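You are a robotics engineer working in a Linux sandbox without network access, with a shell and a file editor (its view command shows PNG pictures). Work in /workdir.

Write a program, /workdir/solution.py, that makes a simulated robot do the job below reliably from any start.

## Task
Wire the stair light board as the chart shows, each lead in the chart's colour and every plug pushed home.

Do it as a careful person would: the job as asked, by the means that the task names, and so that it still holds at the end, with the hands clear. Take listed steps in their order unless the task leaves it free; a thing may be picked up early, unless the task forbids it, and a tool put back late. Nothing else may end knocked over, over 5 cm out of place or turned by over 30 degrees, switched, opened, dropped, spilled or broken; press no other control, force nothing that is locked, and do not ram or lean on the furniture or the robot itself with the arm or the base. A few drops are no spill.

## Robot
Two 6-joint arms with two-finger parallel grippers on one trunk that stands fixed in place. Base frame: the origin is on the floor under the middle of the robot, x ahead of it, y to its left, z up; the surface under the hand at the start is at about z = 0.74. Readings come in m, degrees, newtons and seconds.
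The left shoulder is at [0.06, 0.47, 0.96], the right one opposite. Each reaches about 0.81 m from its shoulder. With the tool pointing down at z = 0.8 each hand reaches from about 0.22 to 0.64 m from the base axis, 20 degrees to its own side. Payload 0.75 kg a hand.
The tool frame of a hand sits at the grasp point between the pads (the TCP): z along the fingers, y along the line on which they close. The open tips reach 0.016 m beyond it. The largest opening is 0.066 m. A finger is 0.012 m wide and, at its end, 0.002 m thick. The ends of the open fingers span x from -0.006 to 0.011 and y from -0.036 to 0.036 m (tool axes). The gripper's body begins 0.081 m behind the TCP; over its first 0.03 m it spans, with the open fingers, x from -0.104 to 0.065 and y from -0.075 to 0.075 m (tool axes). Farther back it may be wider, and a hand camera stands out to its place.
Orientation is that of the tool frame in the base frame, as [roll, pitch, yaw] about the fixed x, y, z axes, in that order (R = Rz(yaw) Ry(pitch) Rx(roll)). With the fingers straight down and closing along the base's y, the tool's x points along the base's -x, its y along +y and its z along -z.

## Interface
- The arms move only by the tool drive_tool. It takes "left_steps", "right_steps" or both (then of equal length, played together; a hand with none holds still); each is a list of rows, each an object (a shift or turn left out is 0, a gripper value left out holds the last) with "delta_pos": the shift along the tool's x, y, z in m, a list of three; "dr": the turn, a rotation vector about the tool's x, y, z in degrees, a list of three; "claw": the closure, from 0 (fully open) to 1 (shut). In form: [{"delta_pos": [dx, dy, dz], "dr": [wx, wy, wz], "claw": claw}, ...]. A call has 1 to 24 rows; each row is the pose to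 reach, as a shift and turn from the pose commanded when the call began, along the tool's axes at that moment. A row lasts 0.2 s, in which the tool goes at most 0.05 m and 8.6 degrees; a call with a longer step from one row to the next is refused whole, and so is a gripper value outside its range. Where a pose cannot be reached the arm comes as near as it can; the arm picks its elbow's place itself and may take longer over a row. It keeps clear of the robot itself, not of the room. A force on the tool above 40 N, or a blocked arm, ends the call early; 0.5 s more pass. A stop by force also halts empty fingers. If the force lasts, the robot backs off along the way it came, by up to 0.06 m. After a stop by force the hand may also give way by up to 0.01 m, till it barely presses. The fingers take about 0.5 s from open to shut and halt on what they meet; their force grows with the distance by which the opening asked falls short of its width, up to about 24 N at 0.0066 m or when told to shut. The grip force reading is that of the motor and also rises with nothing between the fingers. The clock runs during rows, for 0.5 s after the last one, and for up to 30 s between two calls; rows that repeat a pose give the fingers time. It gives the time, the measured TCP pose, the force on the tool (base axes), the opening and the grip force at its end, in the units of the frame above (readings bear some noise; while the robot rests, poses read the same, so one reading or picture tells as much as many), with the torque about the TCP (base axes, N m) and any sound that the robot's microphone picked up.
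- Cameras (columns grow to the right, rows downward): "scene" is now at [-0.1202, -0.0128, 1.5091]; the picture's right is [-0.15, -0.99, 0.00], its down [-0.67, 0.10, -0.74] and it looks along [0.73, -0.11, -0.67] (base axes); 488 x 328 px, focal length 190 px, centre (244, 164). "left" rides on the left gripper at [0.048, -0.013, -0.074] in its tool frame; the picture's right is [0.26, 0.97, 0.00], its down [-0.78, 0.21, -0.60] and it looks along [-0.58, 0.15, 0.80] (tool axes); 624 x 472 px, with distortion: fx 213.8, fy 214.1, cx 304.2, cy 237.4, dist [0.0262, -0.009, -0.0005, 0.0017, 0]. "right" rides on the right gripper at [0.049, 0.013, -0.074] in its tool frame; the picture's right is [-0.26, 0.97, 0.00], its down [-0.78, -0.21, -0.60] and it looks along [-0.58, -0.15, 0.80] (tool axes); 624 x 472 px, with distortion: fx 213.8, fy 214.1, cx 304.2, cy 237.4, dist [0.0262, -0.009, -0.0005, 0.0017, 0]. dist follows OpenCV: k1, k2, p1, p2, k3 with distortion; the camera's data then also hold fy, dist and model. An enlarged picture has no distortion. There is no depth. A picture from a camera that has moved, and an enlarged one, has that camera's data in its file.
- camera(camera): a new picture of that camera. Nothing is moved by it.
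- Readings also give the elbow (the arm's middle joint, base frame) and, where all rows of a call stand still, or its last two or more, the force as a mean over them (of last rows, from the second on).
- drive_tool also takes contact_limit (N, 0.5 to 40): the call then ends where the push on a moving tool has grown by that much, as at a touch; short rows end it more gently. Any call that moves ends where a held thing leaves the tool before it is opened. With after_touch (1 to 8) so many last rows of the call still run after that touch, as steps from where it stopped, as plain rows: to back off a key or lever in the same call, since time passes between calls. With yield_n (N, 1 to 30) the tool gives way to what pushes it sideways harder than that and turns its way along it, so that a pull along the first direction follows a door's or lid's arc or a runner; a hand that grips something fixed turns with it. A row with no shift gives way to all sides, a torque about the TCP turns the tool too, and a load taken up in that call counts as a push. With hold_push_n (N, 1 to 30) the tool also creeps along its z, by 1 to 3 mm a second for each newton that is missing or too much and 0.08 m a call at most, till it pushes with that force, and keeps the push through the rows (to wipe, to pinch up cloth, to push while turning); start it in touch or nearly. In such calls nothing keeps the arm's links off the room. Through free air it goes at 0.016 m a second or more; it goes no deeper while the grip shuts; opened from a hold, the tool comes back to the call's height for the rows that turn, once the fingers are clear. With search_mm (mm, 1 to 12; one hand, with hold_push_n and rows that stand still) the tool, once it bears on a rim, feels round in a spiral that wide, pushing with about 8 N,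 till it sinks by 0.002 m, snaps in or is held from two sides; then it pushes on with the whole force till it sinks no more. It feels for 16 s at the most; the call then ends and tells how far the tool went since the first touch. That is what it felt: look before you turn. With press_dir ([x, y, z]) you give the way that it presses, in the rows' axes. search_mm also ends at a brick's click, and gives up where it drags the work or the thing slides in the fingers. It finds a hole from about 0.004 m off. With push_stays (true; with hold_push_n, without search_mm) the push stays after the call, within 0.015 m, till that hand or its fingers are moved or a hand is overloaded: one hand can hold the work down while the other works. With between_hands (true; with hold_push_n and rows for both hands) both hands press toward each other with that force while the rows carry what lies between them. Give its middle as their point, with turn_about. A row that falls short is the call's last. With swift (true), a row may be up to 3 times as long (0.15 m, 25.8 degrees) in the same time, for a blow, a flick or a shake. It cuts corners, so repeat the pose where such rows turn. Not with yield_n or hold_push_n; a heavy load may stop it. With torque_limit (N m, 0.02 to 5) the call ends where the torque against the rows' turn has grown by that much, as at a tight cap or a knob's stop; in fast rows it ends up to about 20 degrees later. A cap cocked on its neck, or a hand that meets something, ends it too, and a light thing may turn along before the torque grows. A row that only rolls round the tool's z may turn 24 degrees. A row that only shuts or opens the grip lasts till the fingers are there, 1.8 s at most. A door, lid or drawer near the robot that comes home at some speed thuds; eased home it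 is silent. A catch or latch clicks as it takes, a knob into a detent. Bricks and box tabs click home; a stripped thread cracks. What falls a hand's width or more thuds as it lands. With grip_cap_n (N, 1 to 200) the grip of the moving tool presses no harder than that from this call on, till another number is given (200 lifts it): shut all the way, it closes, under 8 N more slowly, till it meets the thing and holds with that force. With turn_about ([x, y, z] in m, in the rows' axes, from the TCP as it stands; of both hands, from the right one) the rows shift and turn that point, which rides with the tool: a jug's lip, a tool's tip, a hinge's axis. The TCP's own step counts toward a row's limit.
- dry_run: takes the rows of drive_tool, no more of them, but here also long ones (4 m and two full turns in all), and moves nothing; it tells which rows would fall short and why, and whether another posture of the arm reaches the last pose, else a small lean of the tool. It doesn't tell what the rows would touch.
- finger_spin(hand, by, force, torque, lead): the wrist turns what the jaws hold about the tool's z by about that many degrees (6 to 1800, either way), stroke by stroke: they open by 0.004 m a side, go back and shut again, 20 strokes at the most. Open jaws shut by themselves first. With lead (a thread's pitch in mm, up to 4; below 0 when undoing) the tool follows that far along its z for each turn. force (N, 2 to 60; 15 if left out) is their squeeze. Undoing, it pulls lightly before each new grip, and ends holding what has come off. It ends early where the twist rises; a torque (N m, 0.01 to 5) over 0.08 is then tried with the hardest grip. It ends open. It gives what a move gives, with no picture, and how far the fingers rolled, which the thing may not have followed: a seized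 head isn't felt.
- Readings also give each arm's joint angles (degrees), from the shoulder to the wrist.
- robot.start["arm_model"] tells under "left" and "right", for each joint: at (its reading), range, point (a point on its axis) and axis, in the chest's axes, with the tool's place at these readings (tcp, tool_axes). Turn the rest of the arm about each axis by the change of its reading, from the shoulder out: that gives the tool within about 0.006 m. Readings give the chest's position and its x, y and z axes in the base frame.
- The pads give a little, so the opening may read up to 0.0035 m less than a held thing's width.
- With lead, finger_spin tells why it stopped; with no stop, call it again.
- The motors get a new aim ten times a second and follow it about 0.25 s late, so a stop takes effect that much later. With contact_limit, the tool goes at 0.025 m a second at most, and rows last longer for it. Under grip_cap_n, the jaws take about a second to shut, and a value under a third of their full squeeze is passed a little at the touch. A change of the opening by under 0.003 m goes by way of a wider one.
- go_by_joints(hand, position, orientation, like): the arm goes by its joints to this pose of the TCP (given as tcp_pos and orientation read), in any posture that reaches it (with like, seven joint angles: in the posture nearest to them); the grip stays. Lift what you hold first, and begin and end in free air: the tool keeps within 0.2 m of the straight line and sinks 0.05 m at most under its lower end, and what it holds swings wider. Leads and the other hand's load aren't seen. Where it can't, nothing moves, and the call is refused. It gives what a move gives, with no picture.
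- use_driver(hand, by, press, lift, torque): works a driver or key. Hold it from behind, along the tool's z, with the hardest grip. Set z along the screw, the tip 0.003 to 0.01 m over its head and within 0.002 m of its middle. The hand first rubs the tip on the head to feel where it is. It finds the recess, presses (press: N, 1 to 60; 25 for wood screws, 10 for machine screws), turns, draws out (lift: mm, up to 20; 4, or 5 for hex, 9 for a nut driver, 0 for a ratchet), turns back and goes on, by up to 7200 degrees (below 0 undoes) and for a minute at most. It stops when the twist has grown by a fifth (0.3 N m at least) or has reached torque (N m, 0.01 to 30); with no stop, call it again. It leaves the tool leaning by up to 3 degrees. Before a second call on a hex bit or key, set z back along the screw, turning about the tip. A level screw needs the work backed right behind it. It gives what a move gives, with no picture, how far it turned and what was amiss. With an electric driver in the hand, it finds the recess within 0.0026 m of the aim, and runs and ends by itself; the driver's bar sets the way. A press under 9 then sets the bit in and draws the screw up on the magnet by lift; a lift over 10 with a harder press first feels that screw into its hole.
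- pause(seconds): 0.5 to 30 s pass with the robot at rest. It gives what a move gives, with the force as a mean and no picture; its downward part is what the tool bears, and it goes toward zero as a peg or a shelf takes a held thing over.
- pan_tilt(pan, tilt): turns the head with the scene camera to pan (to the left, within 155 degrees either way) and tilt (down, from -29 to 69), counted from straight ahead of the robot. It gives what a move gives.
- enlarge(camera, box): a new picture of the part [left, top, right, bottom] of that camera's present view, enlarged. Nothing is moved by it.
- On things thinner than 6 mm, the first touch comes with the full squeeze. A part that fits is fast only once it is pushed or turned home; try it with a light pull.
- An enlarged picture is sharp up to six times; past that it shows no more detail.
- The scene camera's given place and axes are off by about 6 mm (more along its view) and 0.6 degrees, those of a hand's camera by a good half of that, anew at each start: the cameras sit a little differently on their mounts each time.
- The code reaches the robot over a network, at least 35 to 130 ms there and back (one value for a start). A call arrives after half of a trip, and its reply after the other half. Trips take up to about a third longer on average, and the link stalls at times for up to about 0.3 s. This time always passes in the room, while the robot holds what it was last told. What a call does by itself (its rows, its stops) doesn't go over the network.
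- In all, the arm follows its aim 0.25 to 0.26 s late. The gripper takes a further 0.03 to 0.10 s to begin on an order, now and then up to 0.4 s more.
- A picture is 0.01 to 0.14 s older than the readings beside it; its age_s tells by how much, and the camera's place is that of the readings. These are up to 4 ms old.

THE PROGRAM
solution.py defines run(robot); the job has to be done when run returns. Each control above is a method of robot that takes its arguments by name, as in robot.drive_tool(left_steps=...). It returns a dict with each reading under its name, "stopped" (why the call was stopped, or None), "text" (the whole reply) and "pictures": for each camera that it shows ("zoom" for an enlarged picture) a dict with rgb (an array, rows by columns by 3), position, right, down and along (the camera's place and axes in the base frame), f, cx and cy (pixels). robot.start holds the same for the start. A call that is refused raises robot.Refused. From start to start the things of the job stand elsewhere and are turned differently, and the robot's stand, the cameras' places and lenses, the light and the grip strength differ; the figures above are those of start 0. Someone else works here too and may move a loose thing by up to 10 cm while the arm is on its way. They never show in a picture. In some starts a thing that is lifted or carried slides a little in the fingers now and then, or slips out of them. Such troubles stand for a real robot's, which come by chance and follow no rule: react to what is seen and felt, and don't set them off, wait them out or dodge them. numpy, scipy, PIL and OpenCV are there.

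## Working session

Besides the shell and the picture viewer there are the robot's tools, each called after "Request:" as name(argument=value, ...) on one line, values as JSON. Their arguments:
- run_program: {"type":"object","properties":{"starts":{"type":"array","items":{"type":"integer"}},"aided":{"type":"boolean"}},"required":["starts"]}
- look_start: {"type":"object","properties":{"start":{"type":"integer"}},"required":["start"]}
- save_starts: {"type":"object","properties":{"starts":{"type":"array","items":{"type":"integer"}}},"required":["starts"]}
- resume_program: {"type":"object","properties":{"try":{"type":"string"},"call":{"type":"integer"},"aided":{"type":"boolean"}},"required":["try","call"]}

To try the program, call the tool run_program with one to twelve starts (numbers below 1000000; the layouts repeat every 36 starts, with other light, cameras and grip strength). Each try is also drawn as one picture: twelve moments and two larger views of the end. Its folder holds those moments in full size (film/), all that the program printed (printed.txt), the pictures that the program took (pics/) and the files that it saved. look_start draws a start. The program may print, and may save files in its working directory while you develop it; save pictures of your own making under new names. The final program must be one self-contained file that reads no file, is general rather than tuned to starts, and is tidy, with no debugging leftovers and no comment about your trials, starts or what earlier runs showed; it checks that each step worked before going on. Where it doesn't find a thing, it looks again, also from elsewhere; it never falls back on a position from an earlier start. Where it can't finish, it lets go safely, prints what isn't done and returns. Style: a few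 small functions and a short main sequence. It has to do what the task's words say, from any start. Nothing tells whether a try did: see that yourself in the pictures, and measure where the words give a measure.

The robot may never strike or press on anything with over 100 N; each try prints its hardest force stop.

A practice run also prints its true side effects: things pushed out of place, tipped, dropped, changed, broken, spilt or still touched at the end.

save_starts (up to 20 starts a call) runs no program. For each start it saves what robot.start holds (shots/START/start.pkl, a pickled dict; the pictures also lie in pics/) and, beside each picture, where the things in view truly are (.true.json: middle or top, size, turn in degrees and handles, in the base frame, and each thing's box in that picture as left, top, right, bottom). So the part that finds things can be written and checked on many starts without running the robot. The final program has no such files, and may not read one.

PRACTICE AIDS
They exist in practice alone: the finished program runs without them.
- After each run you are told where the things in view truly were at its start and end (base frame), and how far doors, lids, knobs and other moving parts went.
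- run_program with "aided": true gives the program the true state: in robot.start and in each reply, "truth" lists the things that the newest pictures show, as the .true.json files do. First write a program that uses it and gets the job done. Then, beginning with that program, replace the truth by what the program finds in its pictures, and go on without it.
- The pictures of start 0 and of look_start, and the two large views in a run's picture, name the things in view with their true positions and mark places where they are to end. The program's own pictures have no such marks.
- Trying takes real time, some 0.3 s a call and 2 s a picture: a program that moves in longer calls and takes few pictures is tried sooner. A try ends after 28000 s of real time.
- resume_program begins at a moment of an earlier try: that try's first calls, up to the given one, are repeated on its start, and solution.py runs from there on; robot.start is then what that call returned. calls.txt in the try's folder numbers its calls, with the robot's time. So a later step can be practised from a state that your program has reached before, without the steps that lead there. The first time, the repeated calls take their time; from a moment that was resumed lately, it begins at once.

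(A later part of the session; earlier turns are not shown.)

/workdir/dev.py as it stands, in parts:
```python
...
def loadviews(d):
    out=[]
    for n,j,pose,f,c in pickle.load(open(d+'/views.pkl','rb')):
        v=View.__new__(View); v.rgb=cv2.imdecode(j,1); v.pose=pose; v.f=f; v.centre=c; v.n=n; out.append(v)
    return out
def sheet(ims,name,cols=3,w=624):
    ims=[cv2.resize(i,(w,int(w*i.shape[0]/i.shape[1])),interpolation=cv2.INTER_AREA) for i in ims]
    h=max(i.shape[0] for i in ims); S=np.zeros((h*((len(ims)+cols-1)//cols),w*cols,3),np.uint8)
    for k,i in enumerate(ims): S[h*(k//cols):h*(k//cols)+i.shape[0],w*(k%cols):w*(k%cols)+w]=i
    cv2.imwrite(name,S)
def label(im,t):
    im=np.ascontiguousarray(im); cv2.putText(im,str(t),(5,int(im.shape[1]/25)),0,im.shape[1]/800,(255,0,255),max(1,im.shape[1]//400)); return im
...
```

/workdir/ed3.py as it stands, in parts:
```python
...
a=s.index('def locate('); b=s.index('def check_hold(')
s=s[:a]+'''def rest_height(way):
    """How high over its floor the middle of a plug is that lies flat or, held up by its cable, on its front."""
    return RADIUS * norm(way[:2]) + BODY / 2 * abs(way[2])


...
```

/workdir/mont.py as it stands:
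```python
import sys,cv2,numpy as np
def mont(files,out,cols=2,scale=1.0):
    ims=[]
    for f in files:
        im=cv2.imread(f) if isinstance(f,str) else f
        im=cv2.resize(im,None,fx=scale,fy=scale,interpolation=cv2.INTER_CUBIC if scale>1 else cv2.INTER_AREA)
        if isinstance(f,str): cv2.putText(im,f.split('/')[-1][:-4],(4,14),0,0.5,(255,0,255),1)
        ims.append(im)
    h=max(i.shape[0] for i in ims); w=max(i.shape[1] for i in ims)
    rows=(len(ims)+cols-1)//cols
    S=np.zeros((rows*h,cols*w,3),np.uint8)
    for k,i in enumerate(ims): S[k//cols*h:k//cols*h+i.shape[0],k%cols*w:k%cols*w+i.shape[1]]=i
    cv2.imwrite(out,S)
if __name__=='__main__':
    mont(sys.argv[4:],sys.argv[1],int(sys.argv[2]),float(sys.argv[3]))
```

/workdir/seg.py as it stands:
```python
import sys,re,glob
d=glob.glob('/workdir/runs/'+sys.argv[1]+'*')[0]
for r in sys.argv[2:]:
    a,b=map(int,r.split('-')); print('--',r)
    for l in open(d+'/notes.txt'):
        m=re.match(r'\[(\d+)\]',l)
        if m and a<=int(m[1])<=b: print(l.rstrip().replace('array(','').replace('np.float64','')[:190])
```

```bash
cd /workdir && cat t53.py; python3 seg.py 038_start155 143-210 | cut -c1-140;  python3 seg.py 038_start86 388-457 | grep -v pull | cut -c1-140
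```

```text
exec(open('dev.py').read())
import re
ims=[]
for a in sys.argv[1:]:
    tag,ns=a.split(':'); d,L,S,V=loadrun(tag); N=open(d+'/notes.txt').read()
    for n in map(int,ns.split(',')):
        st,sc=state(S,n); v=V[n-1]; h,T=tool_of(st,L,v)
        m=re.search(r'\[%d\] held \[(.*?)\] th (\S+)'%n,N); th=np.radians(float(m[2]))
        p=Plug(np.array(m[1].split(),float)/1000,np.array([np.sin(th),0,np.cos(th)])).moved(T)
        im=draw(v,[p]); c=(2*v.project(p.middle+0.008*p.way)).astype(int); im=im[max(0,c[1]-330):c[1]+400,max(0,c[0]-230):c[0]+230]
        ims.append(label(im,tag[4:]+' %d'%n))
sheet(ims,'v/a.png',4,460)
-- 143-210
[145] hang ([[]], 'mate side', (-41.8), 'trail', (-84.0))
[149] side [ 4.2  0.4 12.7] th 72 piv [ 2.4 -1.6] [0.43 0.63] 0.57 [0.7 1.  0.3]
[149] side [ 4.2  0.6 13. ] th 71 piv [ 2.4 -1.8] [0.79 0.41] 0.57 [0.7 1.  0.3]
[149] held [ 4.2  0.7 12.8] th 69 piv [ 2.4 -1.6] [0.82] TRUE d[ -3. -29.  19.] z0.789 tilt 1/34
[149] socket [ 0.8  0.3 -0. ] tip [-2.1 -1.4  9.9]
[151] over [0.7 2.1 2.8] [-0.1 -1.  -0. ]
[152] set in [ 0.7  1.9 -0.7] TRUE d[ -1. -26.   8.] z0.789 tilt 1/34
[153] set in [ 0.9  2.2 -1. ] TRUE d[ -1. -26.   8.] z0.789 tilt 1/34
[154] set in [ 0.9  1.9 -1.1] TRUE d[ -1. -26.   8.] z0.789 tilt 1/34
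[161] vaulted -1.5
[163] held [-2.1  0.3 10.2] th 59 piv [-4.  -2.1] [0.73] TRUE d[ -4. -42.   6.] z0.789 tilt 1/26
[163] stood [ -4.9 -11.1  -5.5] 26.0
[164] pull 2 [-0.4 -0.3  0.5] [4.4, 12.0, -9.2]
[165] pull 5 [-0.2 -0.2  1.7] [1.5, 5.1, -9.3]
[166] pull 8 [-0.2 -0.1  4.6] [2.4, 3.4, -8.9]
[167] pull 11 [ 4.   5.1 20.1] [0.4, 0.9, -5.9]
[170] held [-2.7  0.2 10.9] th 53 piv [-3.9 -3.4] [0.87] TRUE d[  0. -29.  22.] z0.789 tilt 1/18
[170] socket [-0.6  0.3  0. ] tip [1.4 4.6 9.7]
[174] over [0.2 1.5 3. ] [-0.3 -1.  -0. ]
[175] set in [3.8 1.9 2.9] TRUE d[  2. -36.  13.] z0.789 tilt 1/18
[176] set in [4.3 3.2 2.5] TRUE d[  3. -34.  12.] z0.789 tilt 1/18
[177] set in [4.3 3.4 2.5] TRUE d[  2. -34.  12.] z0.789 tilt 1/17
[177] stood [ 4.   0.9 -0. ] 17.0
[178] pull 2 [-0.  -1.8  0.7] [0.9, 2.9, -5.7]
[179] pull 5 [2.4 2.2 7.4] [0.9, 1.8, -5.8]
[180] pull 8 [ 2.9  3.7 18.2] [2.6, 4.5, -5.9]
[183] held [-2.5  0.3 10.6] th 49 piv [-3.7 -3.4] [0.79] TRUE d[  0. -34.  24.] z0.789 tilt 1/14
[183] socket [ 0.1 -0.2 -0.1] tip [ 0.9  1.9 12. ]
[184] over [-0.5  1.3  3.4] [-0.3 -0.9 -0. ]
[185] set in [-0.4  2.   0. ] TRUE d[ -2. -35.  13.] z0.789 tilt 1/15
[186] set in [ 0.   2.7 -0.1] TRUE d[ -1. -34.  13.] z0.789 tilt 1/14
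[187] set in [ 0.3  2.8 -0.4] TRUE d[ -1. -34.  12.] z0.789 tilt 1/14
[191] vaulted -1.5
[193] wide [-4.7  0.5  2.9] th 32 piv [-10.3  -2.2] 0.42 -> [-5.1  0.6  2.4] th 22 piv [-10.3  -4. ] 0.45
[193] held [-4.7  0.5  2.9] th 32 piv [-10.3  -2.2] [0.42] TRUE d[ -2. -46.  12.] z0.789 tilt 1/3
[193] stood [ 1.1  0.  -5.7] 6.0
[194] push 1 [ 1.6 -0.6 17. ] 5.4 [-5.6, -9.3, 9.2] TRUE d[ -3. -44.   8.] z0.789 tilt 0/4
[195] push 4 [ 1.7 -0.3 16.9] 5.5 [-4.2, -12.4, 13.7] TRUE d[ -2. -43.   8.] z0.789 tilt 0/3
[196] push 8 [ 1.7 -0.  16.9] 5.5 [-5.0, -12.2, 16.6] TRUE d[ -2. -43.   8.] z0.789 tilt 0/3
[197] push 11 [ 1.8 -0.  16.8] 5.6 [-4.5, -10.1, 19.0] TRUE d[ -2. -43.   8.] z0.789 tilt 0/2
[198] push 14 [ 1.8 -1.1 14.6] 7.8 [-1.1, -6.1, 20.2] TRUE d[ -2. -44.   6.] z0.789 tilt 0/2
[199] push 17 [ 1.2 -4.8  7.8] 14.6 [-3.4, -11.2, 22.3] TRUE d[ -3. -48.  -1.] z0.789 tilt 0/1
[201] wide [-5.4 -2.2  2.6] th 29 piv [-10.7  -3. ] 0.13 -> [-9.9 -3.2 18.6] th 128 piv [-14.8   1.3] 0.49
[201] held [-9.9 -3.2 18.6] th 128 piv [-14.8   1.3] [0.49] TRUE d[  3. -38.  -5.] z0.789 tilt 0/98
[201] pushed False -11.0
[202] pull 2 [ 0.2 -0.7  0.8] [5.2, 7.1, -6.1]
[203] pull 5 [0.3 1.  5.1] [3.2, 5.6, -6.1]
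[204] pull 8 [ 0.3  0.9 12.4] [-0.2, -0.1, -7.0]
[207] wide [-7.9 -3.4 15.9] th 129 piv [-11.6   2.4] 0.45 -> [-7.7 -2.3 13.5] th 124 piv [-10.1   3.2] 0.38
[207] held [-7.9 -3.4 15.9] th 129 piv [-11.6   2.4] [0.45] TRUE d[  1. -22.  -3.] z0.789 tilt 0/95
[207] socket [-0.3 -0.2  0.1] tip [ 0.  -5.7 12.1]
[207] TROUBLE the blue plug has slipped in the fingers
[208] pull 2 [-0.6  0.2  2.4] [4.4, 8.2, -7.0]
[209] pull 5 [-0.3  1.2  8.7] [3.8, 7.9, -4.7]
[210] pull 8 [ 1.2  1.8 17. ] [2.2, 3.2, -6.6]
[210] PUT DOWN 6.5 right [ 0.326 -0.09   0.782] th130 g0 (2.1)
-- 388-457
[389] hang ([[]], 'mate side', (0.0), 'trail', (-100.0))
[393] held [ 6.5 -1.1 15.4] th 32 piv [6.2 0.7] [0.88] TRUE d[  5. -45.  24.] z0.789 tilt 0/3
[393] socket [ 0.1 -0.1 -0.7] tip [-1.  -1.2  9.9]
[397] over [ 2.  -0.1  1.9] [-0.5 -0.8 -0. ]
[398] set in [ 2.3  0.3 -1.1] TRUE d[  9. -43.  13.] z0.789 tilt 0/2
[399] set in [ 2.1  0.5 -1.2] TRUE d[  8. -42.  13.] z0.789 tilt 0/2
[400] set in [ 2.1  0.5 -1.2] TRUE d[  8. -42.  13.] z0.789 tilt 0/2
[400] stood [ 2.1  0.5 -1.2] 2.0
[401] push 1 [ 2.5  0.8 34.1] 1.1 [4.0, 5.3, 2.7] TRUE d[  8. -43.  13.] z0.789 tilt 0/1
[402] push 4 [ 2.5  0.7 34. ] 1.2 [0.8, 0.5, 12.3] TRUE d[  8. -43.  13.] z0.789 tilt 0/0
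[404] held [ 6.7 -1.3 14.7] th 32 piv [5.8 1.3] [0.76] TRUE d[  7. -44.  13.] z0.789 tilt 0/2
[404] pushed False 0.8
[410] held [ 6.3 -0.8 15.6] th 33 piv [6.3 0.4] [0.86] TRUE d[  7. -42.  28.] z0.789 tilt 0/3
[410] socket [-0.3  0.3 -0.1] tip [ 2.8  0.5 14.7]
[412] over [1.4 0.9 2.1] [-0.3 -0.9 -0. ]
[413] set in [ 0.4  1.2 -0.3] TRUE d[  6. -41.  13.] z0.789 tilt 0/3
[414] set in [ 0.9  1.7 -0.5] TRUE d[  6. -41.  13.] z0.789 tilt 0/3
[415] set in [ 0.8  1.8 -0.6] TRUE d[  6. -41.  13.] z0.789 tilt 0/3
[415] stood [ 0.4  1.2 -1.4] 3.0
[416] push 1 [ 0.4  1.8 34.1] 1.2 [3.3, 8.4, -1.8] TRUE d[  6. -42.  13.] z0.789 tilt 0/2
[417] push 4 [ 0.6  1.6 33.9] 1.4 [0.6, 1.5, 6.8] TRUE d[  6. -42.  13.] z0.789 tilt 0/1
[419] held [ 6.1 -0.9 16.1] th 34 piv [ 6.7 -0.2] [0.98] TRUE d[  5. -42.  12.] z0.789 tilt 0/2
[419] pushed False 1.7
[423] held [ 5.9 -0.9 16.2] th 36 piv [ 6.6 -0.5] [0.93] TRUE d[  7. -42.  25.] z0.789 tilt 0/3
[423] socket [-0.1 -0.  -0. ] tip [ 2.5  1.4 11.2]
[425] over [0.7 1.9 2.6] [-0.4 -0.9 -0. ]
[426] set in [ 1.4  2.7 -0.2] TRUE d[  7. -40.  12.] z0.789 tilt 0/5
[427] set in [ 1.4  2.7 -0.2] TRUE d[  7. -40.  12.] z0.789 tilt 0/5
[428] set in [ 1.5  2.4 -0.2] TRUE d[  7. -40.  12.] z0.789 tilt 0/5
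[431] vaulted 0.8
[433] held [ 3.4 -0.9 13.7] th 32 piv [ 3.2 -1. ] [0.97] TRUE d[  5. -43.  12.] z0.789 tilt 0/2
[433] stood [-0.1 -0.1 -1.5] 2.0
[434] push 1 [ 1.4  2.4 30.3] 1.9 [0.5, 1.2, 11.0] TRUE d[  7. -41.  12.] z0.789 tilt 0/1
[435] push 4 [ 1.4  2.3 30.2] 2.0 [-0.1, 0.8, 12.9] TRUE d[  7. -41.  12.] z0.789 tilt 0/1
[437] held [ 3.6 -0.9 13.4] th 33 piv [ 3.1 -0.6] [0.97] TRUE d[  6. -42.  12.] z0.789 tilt 0/2
[437] pushed False 1.9
[443] held [ 3.5 -0.9 13.3] th 34 piv [ 2.9 -0.7] [0.97] TRUE d[  4. -41.  27.] z0.789 tilt 0/4
[443] socket [ 0.1 -0.1 -0.1] tip [-0.7  1.3 13.6]
[447] over [1.9 1.8 3.5] [-0.4 -0.9 -0. ]
[448] set in [1.  0.8 0.7] TRUE d[  6. -43.  13.] z0.789 tilt 0/4
[449] set in [1.4 1.7 0.2] TRUE d[  6. -42.  12.] z0.789 tilt 0/3
[450] set in [1.2 1.8 0.3] TRUE d[  6. -42.  12.] z0.789 tilt 0/3
[450] stood [ 0.3  0.2 -1.6] 3.0
[451] push 1 [ 0.6  1.1 30.4] 1.5 [2.1, 5.5, 0.9] TRUE d[  6. -43.  12.] z0.789 tilt 0/1
[452] push 4 [ 0.7  0.9 30.4] 1.5 [-0.7, 0.9, 10.6] TRUE d[  6. -43.  12.] z0.789 tilt 0/1
[454] held [ 3.6 -0.9 13.4] th 34 piv [ 3.  -0.7] [0.97] TRUE d[  5. -44.  12.] z0.789 tilt 0/1
[454] pushed False 1.6
[457] TROUBLE the blue plug did not go into supply N
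```

```bash
cd /workdir && python3 - <<'E'
exec(open('dev.py').read())
ims=[]
for s,n in ((155,149),(163,204),(163,279),(207,445),(78,278),(86,393)):
    V={v.n:v for v in loadviews('runs/038_start%d'%s)}
    ims+=[label(cv2.resize(V[k].rgb[:,:,::-1],(624,472)),'%d %d'%(s,k)) for k in (n-1,n)]
sheet(ims,'v/a.png',4,480)
E
```

```text
(no output)
```

View /workdir/v/a.png

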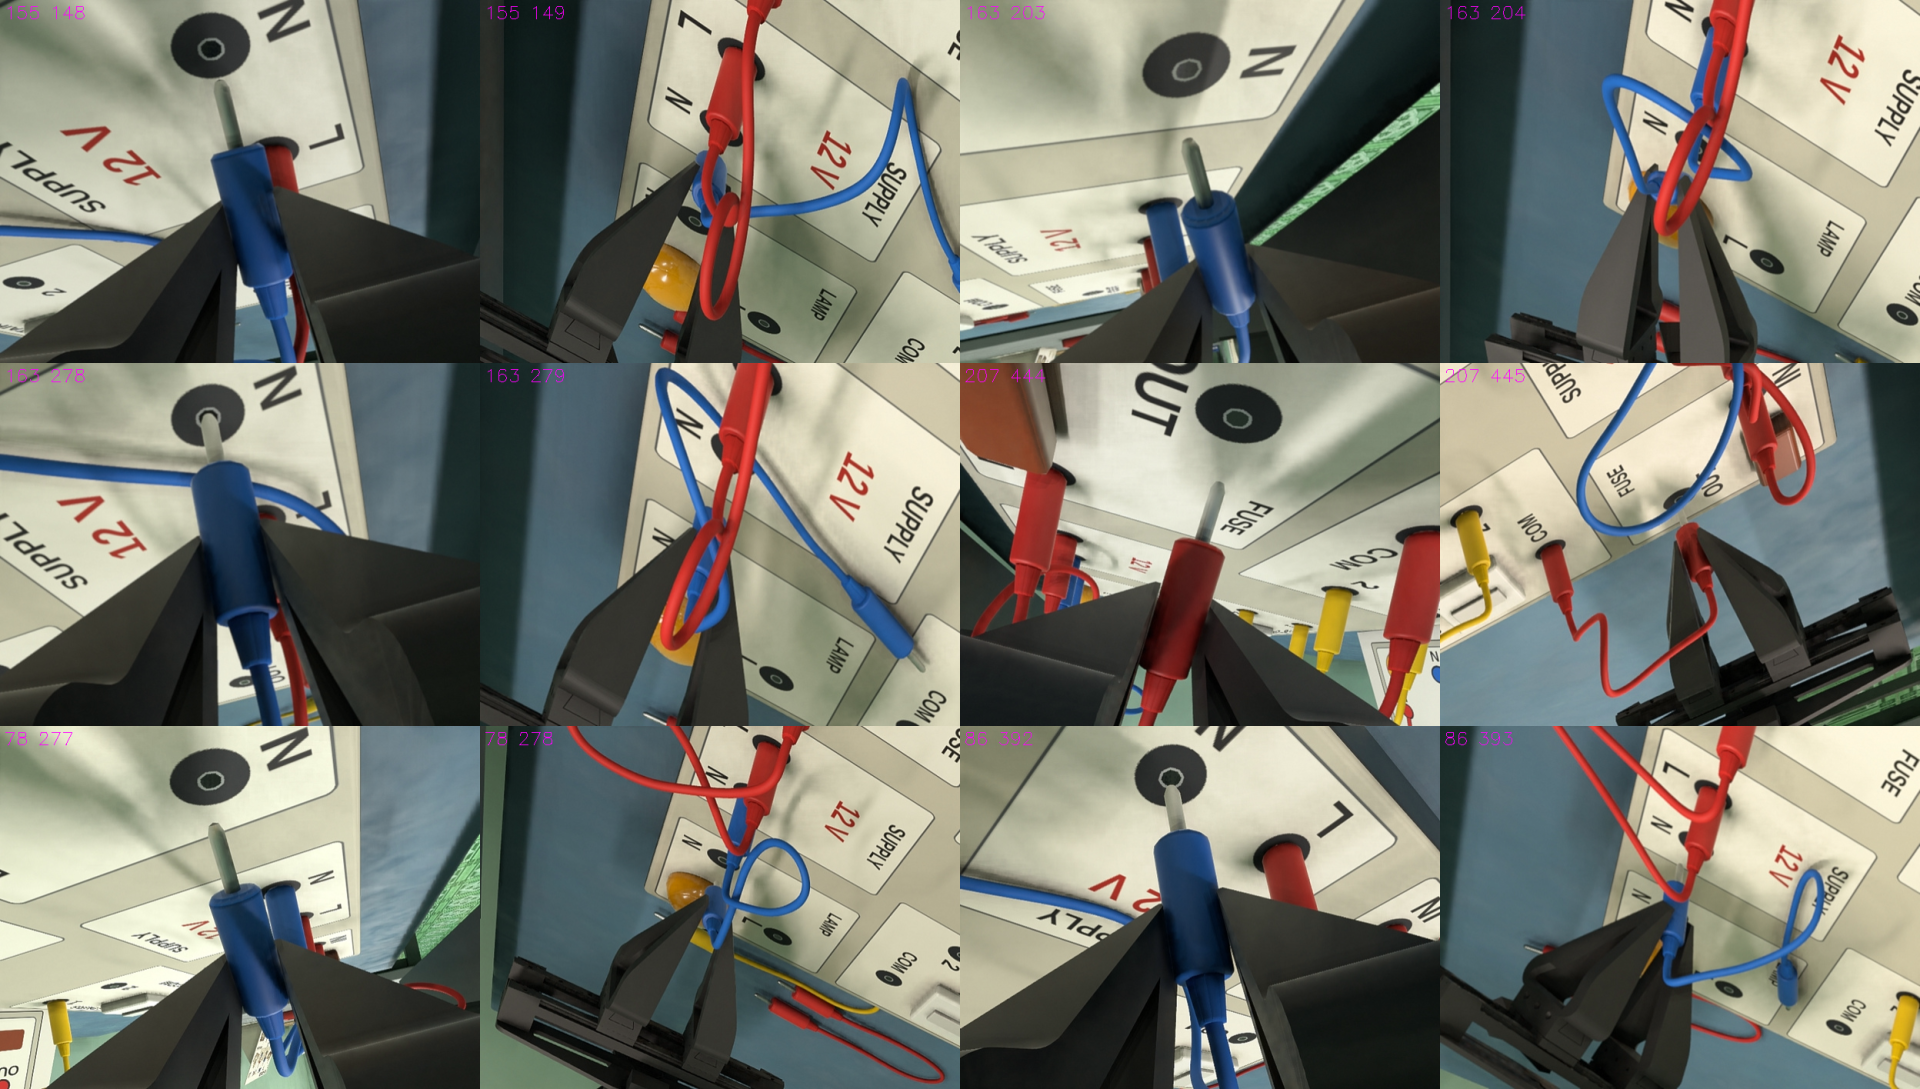

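```bash
cd /workdir && ls && ls src && wc -l src/*.py
```

```text
brief.sh
build.py
cal_res.pkl
dev.py
e1.py
e2.py
ed1.py
ed2.py
ed3.py
ed4.py
ed5.py
ed6.py
ed7.py
heldset.py
lint.py
mont.py
odd.sh
old
pics
prep.sh
runs
seg.py
shots
show.py
side.pkl
solution.py
src
start0
sub.py
t1.py
t10.py
t11.py
t12.py
t13.py
t14.py
t15.py
t16.py
t17.py
t18.py
t19.py
t2.py
t20.py
t21.py
t22.py
t22b.py
t23.py
t24.py
t25.py
t26.py
t27.py
t28.py
t3.py
t30.py
t31.py
t32.py
t33.py
t34.py
t35.py
t36.py
t37.py
t38.py
t39.py
t4.py
t40.py
t41.py
t42.py
t43.py
t44.py
t45.py
t46.py
t47.py
t48.py
t49.py
t5.py
t50.py
t51.py
t52.py
t53.py
t54.py
t55.py
t56.py
t57.py
t58.py
t59.py
t6.py
t60.py
t61.py
t62.py
t63.py
t64.py
t65.py
t66.py
t67.py
t68.py
t7.py
t8.py
t9.py
tools_sheet.py
v
wall.py
a_head.py
b_vision.py
c_arm.py
d_scene.py
e_plan.py
f_work.py
g_main.py
x_drag.py
x_flop.py
x_lim.py
x_loop.py
x_side.py
x_spin.py
x_step.py
x_swing.py
z_dev.py
  166 src/a_head.py
  302 src/b_vision.py
  251 src/c_arm.py
  270 src/d_scene.py
  241 src/e_plan.py
  416 src/f_work.py
  178 src/g_main.py
   17 src/x_drag.py
   40 src/x_flop.py
    1 src/x_lim.py
   11 src/x_loop.py
    7 src/x_side.py
   16 src/x_spin.py
    6 src/x_step.py
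    7 src/x_swing.py
   76 src/z_dev.py
 2005 total
```

```bash
cd /workdir && cat src/a_head.py src/c_arm.py
```

```text
"""Wire the stair light board as its chart shows.

The hands and cameras are first calibrated on the board's sockets. Then each plug is picked up,
tipped in the fingers until it can stand upright under a slanting hand, lined up with its socket
by the hand's camera and pushed home.
"""
import copy
import itertools
from contextlib import suppress
from typing import Callable, NamedTuple

import cv2
import numpy as np
from scipy import ndimage
from scipy.optimize import least_squares
from scipy.spatial.transform import Rotation

UP = np.array([0.0, 0.0, 1.0])
HANDS, COLOURS = ('left', 'right'), ('red', 'yellow', 'blue')
TABLE_Z, BOARD_Z = 0.74, 0.776

# The board in its own frame: x to its right, y to its back, z up from the middle of its face.
BOARD_HALF = np.array([0.18, 0.12])
DISC_RADIUS = 0.0086
SOCKETS = {name: np.array([u, v, 0]) / 1000 for name, (u, v) in {
    'downstairs 1': (-58, 92), 'upstairs 1': (58, 92),
    'downstairs 2': (-58, 44), 'upstairs 2': (58, 44),
    'downstairs COM': (-130, 22), 'upstairs COM': (130, 22),
    'fuse OUT': (-150, -45), 'lamp L': (150, -45),
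    'fuse IN': (-95, -88), 'lamp N': (95, -88),
    'supply L': (-22, -88), 'supply N': (22, -88)}.items()}
SOCKET_POINTS = np.array(list(SOCKETS.values()))

# A plug: a round body with the pin at its front and the cable at its back.
RADIUS, BODY, PIN = 0.006, 0.030, 0.014
BODY_PROFILE = ((0.015, 0.0049), (0.014, 0.006), (-0.0141, 0.006), (-0.015, 0.0051))


class Trouble(Exception):
    """A step did not work."""


# ---------------------------------------------------------------- geometry

def unit(v):
    return v / np.linalg.norm(v, axis=-1, keepdims=True)


def turn(vector):
    return Rotation.from_rotvec(vector).as_matrix()


def turn_of(matrix):
    return Rotation.from_matrix(matrix).as_rotvec()


def about(axis, angle):
    c, s = np.cos(angle), np.sin(angle)
    i, j = (axis + 1) % 3, (axis + 2) % 3
    matrix = np.eye(3)
    matrix[i, i], matrix[i, j], matrix[j, i], matrix[j, j] = c, -s, s, c
    return matrix


def frame(position, axes):
    pose = np.eye(4)
    pose[:3, :3], pose[:3, 3] = axes, position
    return pose


def nudge(six):
    return frame(six[:3], turn(six[3:]))


def apply(pose, points):
    return points @ pose[:3, :3].T + pose[:3, 3]


def shifted(pose, shift):
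    return frame(pose[:3, 3] + shift, pose[:3, :3])


def level(azimuth):
    return np.array([np.cos(azimuth), np.sin(azimuth), 0.0])


def azimuth_of(vector):
    return np.arctan2(vector[1], vector[0])


def wrapped(angle):
    return (angle + np.pi) % (2 * np.pi) - np.pi


def angle_between(a, b):
    return np.arccos(np.clip(unit(a) @ unit(b), -1, 1))


def square_to(direction):
    """Two unit vectors at right angles to the direction and to each other."""
    first = unit(np.cross(direction, np.eye(3)[np.argmin(np.abs(direction))]))
    return np.array([first, np.cross(direction, first)])


inv = np.linalg.inv
norm = np.linalg.norm


# ---------------------------------------------------------------- kinematics

SHOULDER = np.array([0.06, -0.47, 0.96])
UPPER_ARM, UPPER_BEND, FOREARM, HAND_LENGTH = 0.30594, np.radians(11.31), 0.3, 0.1998
JOINT_LOW = np.radians([-170, -100, 20, -170, -100, -174])
JOINT_HIGH = np.radians([170, 68, 170, 170, 122, 174])
TOOL_AXES = about(1, np.pi / 2)
MIRROR = {'right': np.diag([1.0, 1, 1, 1]), 'left': np.diag([1.0, -1, 1, 1])}


def forward(hand, q):
    """The tool's pose at these joint angles."""
    fore = about(2, q[0]) @ about(1, q[1] + q[2] - np.pi / 2)
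    elbow = SHOULDER + UPPER_ARM * about(2, q[0]) @ about(1, q[1] + UPPER_BEND)[:, 2]
    axes = fore @ about(0, q[3]) @ about(1, q[4]) @ about(0, q[5]) @ TOOL_AXES
    pose = frame(elbow + FOREARM * fore[:, 0] + HAND_LENGTH * axes[:, 2], axes)
    return MIRROR[hand] @ pose @ MIRROR[hand]


def inverse(hand, pose):
    """The joint angles for this pose, the elbow up; beyond reach, those of the straight arm."""
    pose = MIRROR[hand] @ pose @ MIRROR[hand]
    wrist = pose[:3, 3] - HAND_LENGTH * pose[:3, 2] - SHOULDER
    span = np.clip(norm(wrist), 0.05, UPPER_ARM + FOREARM - 1e-6)
    pan, dip = np.arctan2(wrist[1], wrist[0]), np.arctan2(norm(wrist[:2]), wrist[2])
    upper = dip - np.arccos((span ** 2 + UPPER_ARM ** 2 - FOREARM ** 2) / (2 * span * UPPER_ARM))
    fore = dip + np.arccos((span ** 2 + FOREARM ** 2 - UPPER_ARM ** 2) / (2 * span * FOREARM))
    w = (about(2, pan) @ about(1, fore - np.pi / 2)).T @ pose[:3, :3] @ TOOL_AXES.T
    roll = np.arctan2(np.copysign(1, -w[2, 0]) * w[1, 0], abs(w[2, 0]))
    w = about(0, -roll) @ w
    return np.array([pan, upper - UPPER_BEND, fore - upper + UPPER_BEND,
                     roll, np.arctan2(-w[2, 0], w[0, 0]), np.arctan2(-w[1, 2], w[1, 1])])


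def leeway(q):
    """How far, in degrees, the joints are from their limits and from the straight elbow."""
    return np.degrees(min((q - JOINT_LOW).min(), (JOINT_HIGH - q).min()))


def gap_to(pose, axes, point, place, weight):
    """The shift and the turn that are missing for a point of the tool to be at a place, with these axes."""
    return np.r_[place - apply(pose, point), weight * turn_of(axes @ pose[:3, :3].T)]


def joint_step(hand, q, now, axes, point, place):
    """The small change of the joints that brings a point of the tool to a place and the tool to these axes."""
    here = forward(hand, q)
    nearby = [forward(hand, q + 1e-5 * change) for change in np.eye(6)]
    slopes = np.array([gap_to(here, pose[:3, :3], point, apply(pose, point), 0.08) for pose in nearby]) / 1e-5
    return np.linalg.solve(slopes @ slopes.T + 4e-5 * np.eye(6), slopes @ gap_to(now, axes, point, place, 0.08))


def joints_near(hand, seed, axes, point, place):
    """Joint angles near to the seed that put a point of the tool at a place, with about these axes."""
    def misfit(q):
        return np.r_[gap_to(forward(hand, q), axes, point, place, 0.03), 0.015 * (q[3] - seed[3])]

    return least_squares(misfit, np.clip(seed, JOINT_LOW + 0.01, JOINT_HIGH - 0.01), bounds=(JOINT_LOW, JOINT_HIGH)).x

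# ---------------------------------------------------------------- the arms

class Rig:
    """The robot with its latest readings."""

    def __init__(self, robot):
        self.robot, self.readings = robot, dict(robot.start)
        self.lenses = dict(robot.start['pictures'])
        self.arms = {hand: Arm(self, hand) for hand in HANDS}
        self.scene_mount = np.eye(4)
        self.snapped = False

    def call(self, name, **arguments):
        try:
            reply = getattr(self.robot, name)(**arguments)
        except self.robot.Refused as refusal:
            raise Trouble(f'{name} was refused: {refusal}') from None
        self.readings.update(reply)
        self.snapped |= 'snap' in str(reply.get('heard'))
        return reply

    def enlarge(self, camera, pose, points, margin):
        """An enlarged picture round some points, for a camera that is about at this pose."""
        lens = self.lenses[camera]
        size = np.array(lens['rgb'].shape[1::-1])
        local = apply(inv(pose), np.atleast_2d(points))
        depth = np.maximum(local[:, 2:], 0.03)
        pixels = lens['f'] * local[:, :2] / depth + [lens['cx'], lens['cy']]
        low, high = (pixels - lens['f'] * margin / depth).min(0), (pixels + lens['f'] * margin / depth).max(0)
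        low, high = np.clip(low, 0, size), np.clip(high, 0, size)
        half = size / 2 * np.clip(((high - low) / size).max(), 1 / 6, 1)
        middle = np.clip((low + high) / 2, half, size - half)
        box = np.round(np.r_[middle - half, middle + half]).astype(int).tolist()
        return self.call('enlarge', camera=camera, box=box)['pictures']['zoom']

    def overview(self, points, margin):
        picture = self.enlarge('scene', camera_pose(self.lenses['scene']) @ self.scene_mount, points, margin)
        return View(picture, camera_pose(picture) @ self.scene_mount)


class Arm:
    """One arm. Poses are true ones: the readings put right by the joint offsets and the camera's seat."""

    # How far a joint gives for each newton metre.
    GIVE = np.radians(0.21)

    def __init__(self, rig, hand):
        self.rig, self.hand = rig, hand
        self.offsets, self.mount = np.zeros(6), np.eye(4)
        self.camera = inv(self.read_pose()) @ camera_pose(rig.lenses[hand])
        self.command = self.read_joints()
        self.held, self.freshly_held = None, False

    @property
    def other(self):
        return next(arm for arm in self.rig.arms.values() if arm is not self)

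    def reading(self, name):
        return self.rig.readings[f'{self.hand}_{name}']

    def read_pose(self):
        return frame(self.reading('tcp_pos'),
                     Rotation.from_euler('xyz', self.reading('orientation'), degrees=True).as_matrix())

    def read_joints(self):
        return np.radians(np.delete(self.reading('joint angles'), 2))

    def joints(self):
        return self.read_joints() + self.offsets

    def lag(self, q, rising):
        """How far the joints stay above their command, from weight and friction, as their angles rise or fall."""
        reach = norm((forward(self.hand, q)[:3, 3] - shoulder(self.hand))[:2])
        return np.radians(np.where(rising, [-0.12, 0.45, -0.08, 0, 0, 0], [0.12, 0.1 + 3.1 * reach, 0.48, 0, 0, 0]))

    def correction(self, q, offsets):
        return forward(self.hand, q + offsets) @ inv(forward(self.hand, q))

    def pose(self):
        return self.correction(self.read_joints(), self.offsets) @ self.read_pose()

    def look(self, points, margin):
        picture = self.rig.enlarge(self.hand, self.pose() @ self.camera @ self.mount, points, margin)
        return View(picture, self.correction(self.read_joints(), self.offsets) @ camera_pose(picture) @ self.mount)

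    def pose_in(self, view):
        return view.pose @ inv(self.camera @ self.mount)

    def move(self, name, command, **arguments):
        """Make a call that moves the arm to this command."""
        reply = self.rig.call(name, **arguments)
        self.command = command
        if reply['stopped'] or 'out of reach' in reply['text']:
            self.command = self.read_joints()
            raise Trouble(reply['stopped'] or f'the {self.hand} hand fell short of its aim')

    def swing(self, q):
        """Go through free air by the joints, the way being left to the robot."""
        aim = forward(self.hand, q - self.offsets)
        self.move('go_by_joints', q - self.offsets, hand=self.hand, position=aim[:3, 3].tolist(),
                  orientation=Rotation.from_matrix(aim[:3, :3]).as_euler('xyz', degrees=True).tolist(),
                  like=np.insert(np.degrees(q - self.offsets), 2, 0).tolist())

    def drive(self, commands, pace):
        """Pass through these joint commands, by at most `pace` metres a row."""
        rows = [self.command]
        for command in commands:
            change = command - rows[-1]
            poses = [forward(self.hand, rows[-1] + part * change) for part in np.linspace(0, 1, 9)]
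            steps = [inv(a) @ b for a, b in zip(poses, poses[1:])]
            count = 8 * max(max(norm(s[:3, 3]) / pace, norm(turn_of(s[:3, :3])) / 0.13) for s in steps)
            rows += list(np.linspace(rows[-1], command, int(count) + 2)[1:])
        for first in range(1, len(rows), 24):
            start = inv(forward(self.hand, self.command))
            steps = [start @ forward(self.hand, row) for row in rows[first:first + 24]]
            self.move('drive_tool', rows[first + len(steps) - 1], **{f'{self.hand}_steps': [
                {'delta_pos': s[:3, 3].tolist(), 'dr': np.degrees(turn_of(s[:3, :3])).tolist()} for s in steps]})

    def travel(self, path, pace=0.035):
        """Pass through these joint angles, the joints' lag allowed for."""
        changes = np.diff([self.joints(), *path], axis=0)
        self.drive([q - self.offsets - self.lag(q, change > 0) for q, change in zip(path, changes)], pace)

    def steer(self, axes, point, place, touching=False):
        """One correcting step for a point of the tool; in touch, the arm is left to rise by itself."""
        change = joint_step(self.hand, self.joints(), self.pose(), axes, point, place)
        slack = self.read_joints() - self.command - self.lag(self.joints(), change > 0)
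        taken_up = np.array([1, change[1] > 0 or not touching, 1, 0, 0, 0]) * (np.abs(change) > 0.0008)
        self.drive([self.command + change + slack * taken_up * (slack * change > 0)], 0.012)

    def bear(self, axes, point, place, force):
        """Step toward a place and bear straight down with this force there, or pull straight up."""
        q = self.joints()
        change = joint_step(self.hand, q, self.pose(), axes, point, place)
        heights = np.array([apply(forward(self.hand, q + 1e-5 * step), point)[2] for step in np.eye(6)])
        levers = (heights - apply(forward(self.hand, q), point)[2]) / 1e-5
        self.drive([self.read_joints() + change - self.lag(q, change > 0) - force * levers * self.GIVE], 0.025)

    def settle(self, axes, point, place, across, upward):
        """Steer till the point is within these distances of its place."""
        for _ in range(4):
            if norm((apply(self.pose(), point) - place) / [across, across, upward]) > 1:
                self.steer(axes, point, place)

    def relax(self):
        """Take back a push."""
        q = self.read_joints()
        self.drive([q - (self.lag(q, True) + self.lag(q, False)) / 2], 0.02)

    def grip(self, width, force=200):
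        self.rig.call('drive_tool', **{f'{self.hand}_steps': [{'claw': 1 - width / 0.066}]}, grip_cap_n=force)


def hand_pose(position, azimuth, lean):
    """The hand leaning so that its fingers point toward the azimuth, the camera on the underside.

    With a lean below zero they point the other way and the camera is on top.
    """
    return frame(position, about(2, azimuth) @ about(1, np.pi - lean))


def shoulder(hand):
    return apply(MIRROR[hand], SHOULDER)


def bearing(hand, point):
    return azimuth_of(point - shoulder(hand))


# Out of the way and out of the overview, with the hand's camera on the board.
PARKED = inverse('right', hand_pose([0.3, -0.43, 1.1], 1.1, 0.85))


# ---------------------------------------------------------------- calibration

def flat_on_table(plane, view, z):
    """The level pose at this height that looks, in the picture, like the given one."""
    origin, along = view.on_level(view.project(apply(plane, np.array([[0, 0, 0], [0.1, 0, 0]]))), z)
    return frame(origin, about(2, azimuth_of(along - origin)))


def find_board(rig):
    for tilt in (50, 42, 58):
        rig.call('pan_tilt', pan=0, tilt=tilt)
        rig.lenses['scene'] = rig.call('camera', camera='scene')['pictures']['scene']
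        middle = frame([0.45, 0, BOARD_Z], about(2, -np.pi / 2))
        view = rig.overview(middle[:3, 3], 0.24)
        sight = sight_sockets(view, middle, dark_discs, 0.3, range(-40, 41, 3))
        if sight and len(sight[1]) >= 9:
            return flat_on_table(sight[0], view, BOARD_Z)
    raise Trouble('the board was not found')


def survey_poses(arm, board):
    """Poses of many kinds from which the hand's camera sees the board's sockets."""
    middle = board[:3, 3]
    side = 1 if arm.hand == 'left' else -1
    for swing, lean, roll in ((0, 15, 0), (35, 35, 0), (-35, 30, -60), (0, 30, -150), (0, 10, -90),
                              (0, 10, 80), (10, 35, 140), (0, -10, 0)):
        pose = hand_pose([0, 0, 0], bearing(arm.hand, middle) + side * np.radians(swing), np.radians(lean))
        pose = pose @ nudge([0, 0, 0, 0, 0, side * np.radians(roll)])
        sight = pose[:3, :3] @ unit(np.array([-0.2, 0, 1]))
        eye = middle + sight * 0.19 / sight[2]
        for back in np.arange(0, 0.2, 0.02):
            pose[:3, 3] = eye - pose[:3, :3] @ arm.camera[:3, 3] - back * level(bearing(arm.hand, middle))
            q = inverse(arm.hand, pose)
            if leeway(q) > 3 and abs(q[4]) > 0.3 and pose[0, 3] < middle[0] + 0.06:
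                yield q
                break


def calibrate(rig, board):
    """Fit the joint offsets, the cameras' seats and the board's place to pictures of the sockets."""
    shots = []
    for arm in rig.arms.values():
        for q in (*survey_poses(arm, board), PARKED):
            with suppress(Trouble):
                arm.swing(q)
            shots.append((arm, arm.read_joints(), arm.look(apply(board, SOCKET_POINTS), 0.035)))
    shots.append((None, None, rig.overview(apply(board, SOCKET_POINTS), 0.03)))
    per_arm = [0.035] * 6 + [0.004] * 3 + [0.006] * 3
    spread = np.array([0.03, 0.03, 0.001, 0.05] + [0.007] * 3 + [0.012] * 3 + per_arm * 2)

    def unpack(x):
        x = x * spread
        return (board @ nudge([*x[:3], 0, 0, x[3]]), nudge(x[4:10]),
                {hand: (part[:6], nudge(part[6:])) for hand, part in zip(HANDS, (x[10:22], x[22:]))})

    def views(x):
        _, scene_mount, parts = unpack(x)
        return [view.at(arm.correction(q, parts[arm.hand][0]) @ view.pose @ parts[arm.hand][1] if arm
                        else view.pose @ scene_mount) for arm, q, view in shots]

    def misfit(x):
        place = unpack(x)[0]
        return np.concatenate([0.5 * x] + [(view.project(apply(place, sight[1])) - sight[2]).ravel() * (1 if arm else 3)
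                                           for (arm, *_), view, sight in zip(shots, views(x), sights) if sight])

    x = np.zeros(len(spread))
    for farthest in (0.06, 0.03):
        sights = [sight_sockets(view, unpack(x)[0], dark_discs, farthest) for view in views(x)]
        x = least_squares(misfit, x, loss='soft_l1').x
    seen_by = [arm for (arm, *_), sight in zip(shots, sights) if sight]
    if None not in seen_by or any(seen_by.count(arm) < 4 for arm in rig.arms.values()):
        raise Trouble('too few pictures showed the sockets')
    place, rig.scene_mount, parts = unpack(x)
    for hand, arm in rig.arms.items():
        arm.offsets, arm.mount = parts[hand]
    note('calibrated', len(seen_by), len(shots), np.std(misfit(x)[len(spread):]), place[:3, 3], np.degrees(np.arctan2(place[1, 0], place[0, 0])), {h: (np.degrees(a.offsets).round(2), (1000 * a.mount[:3, 3]).round(1)) for h, a in rig.arms.items()})
    return place
```

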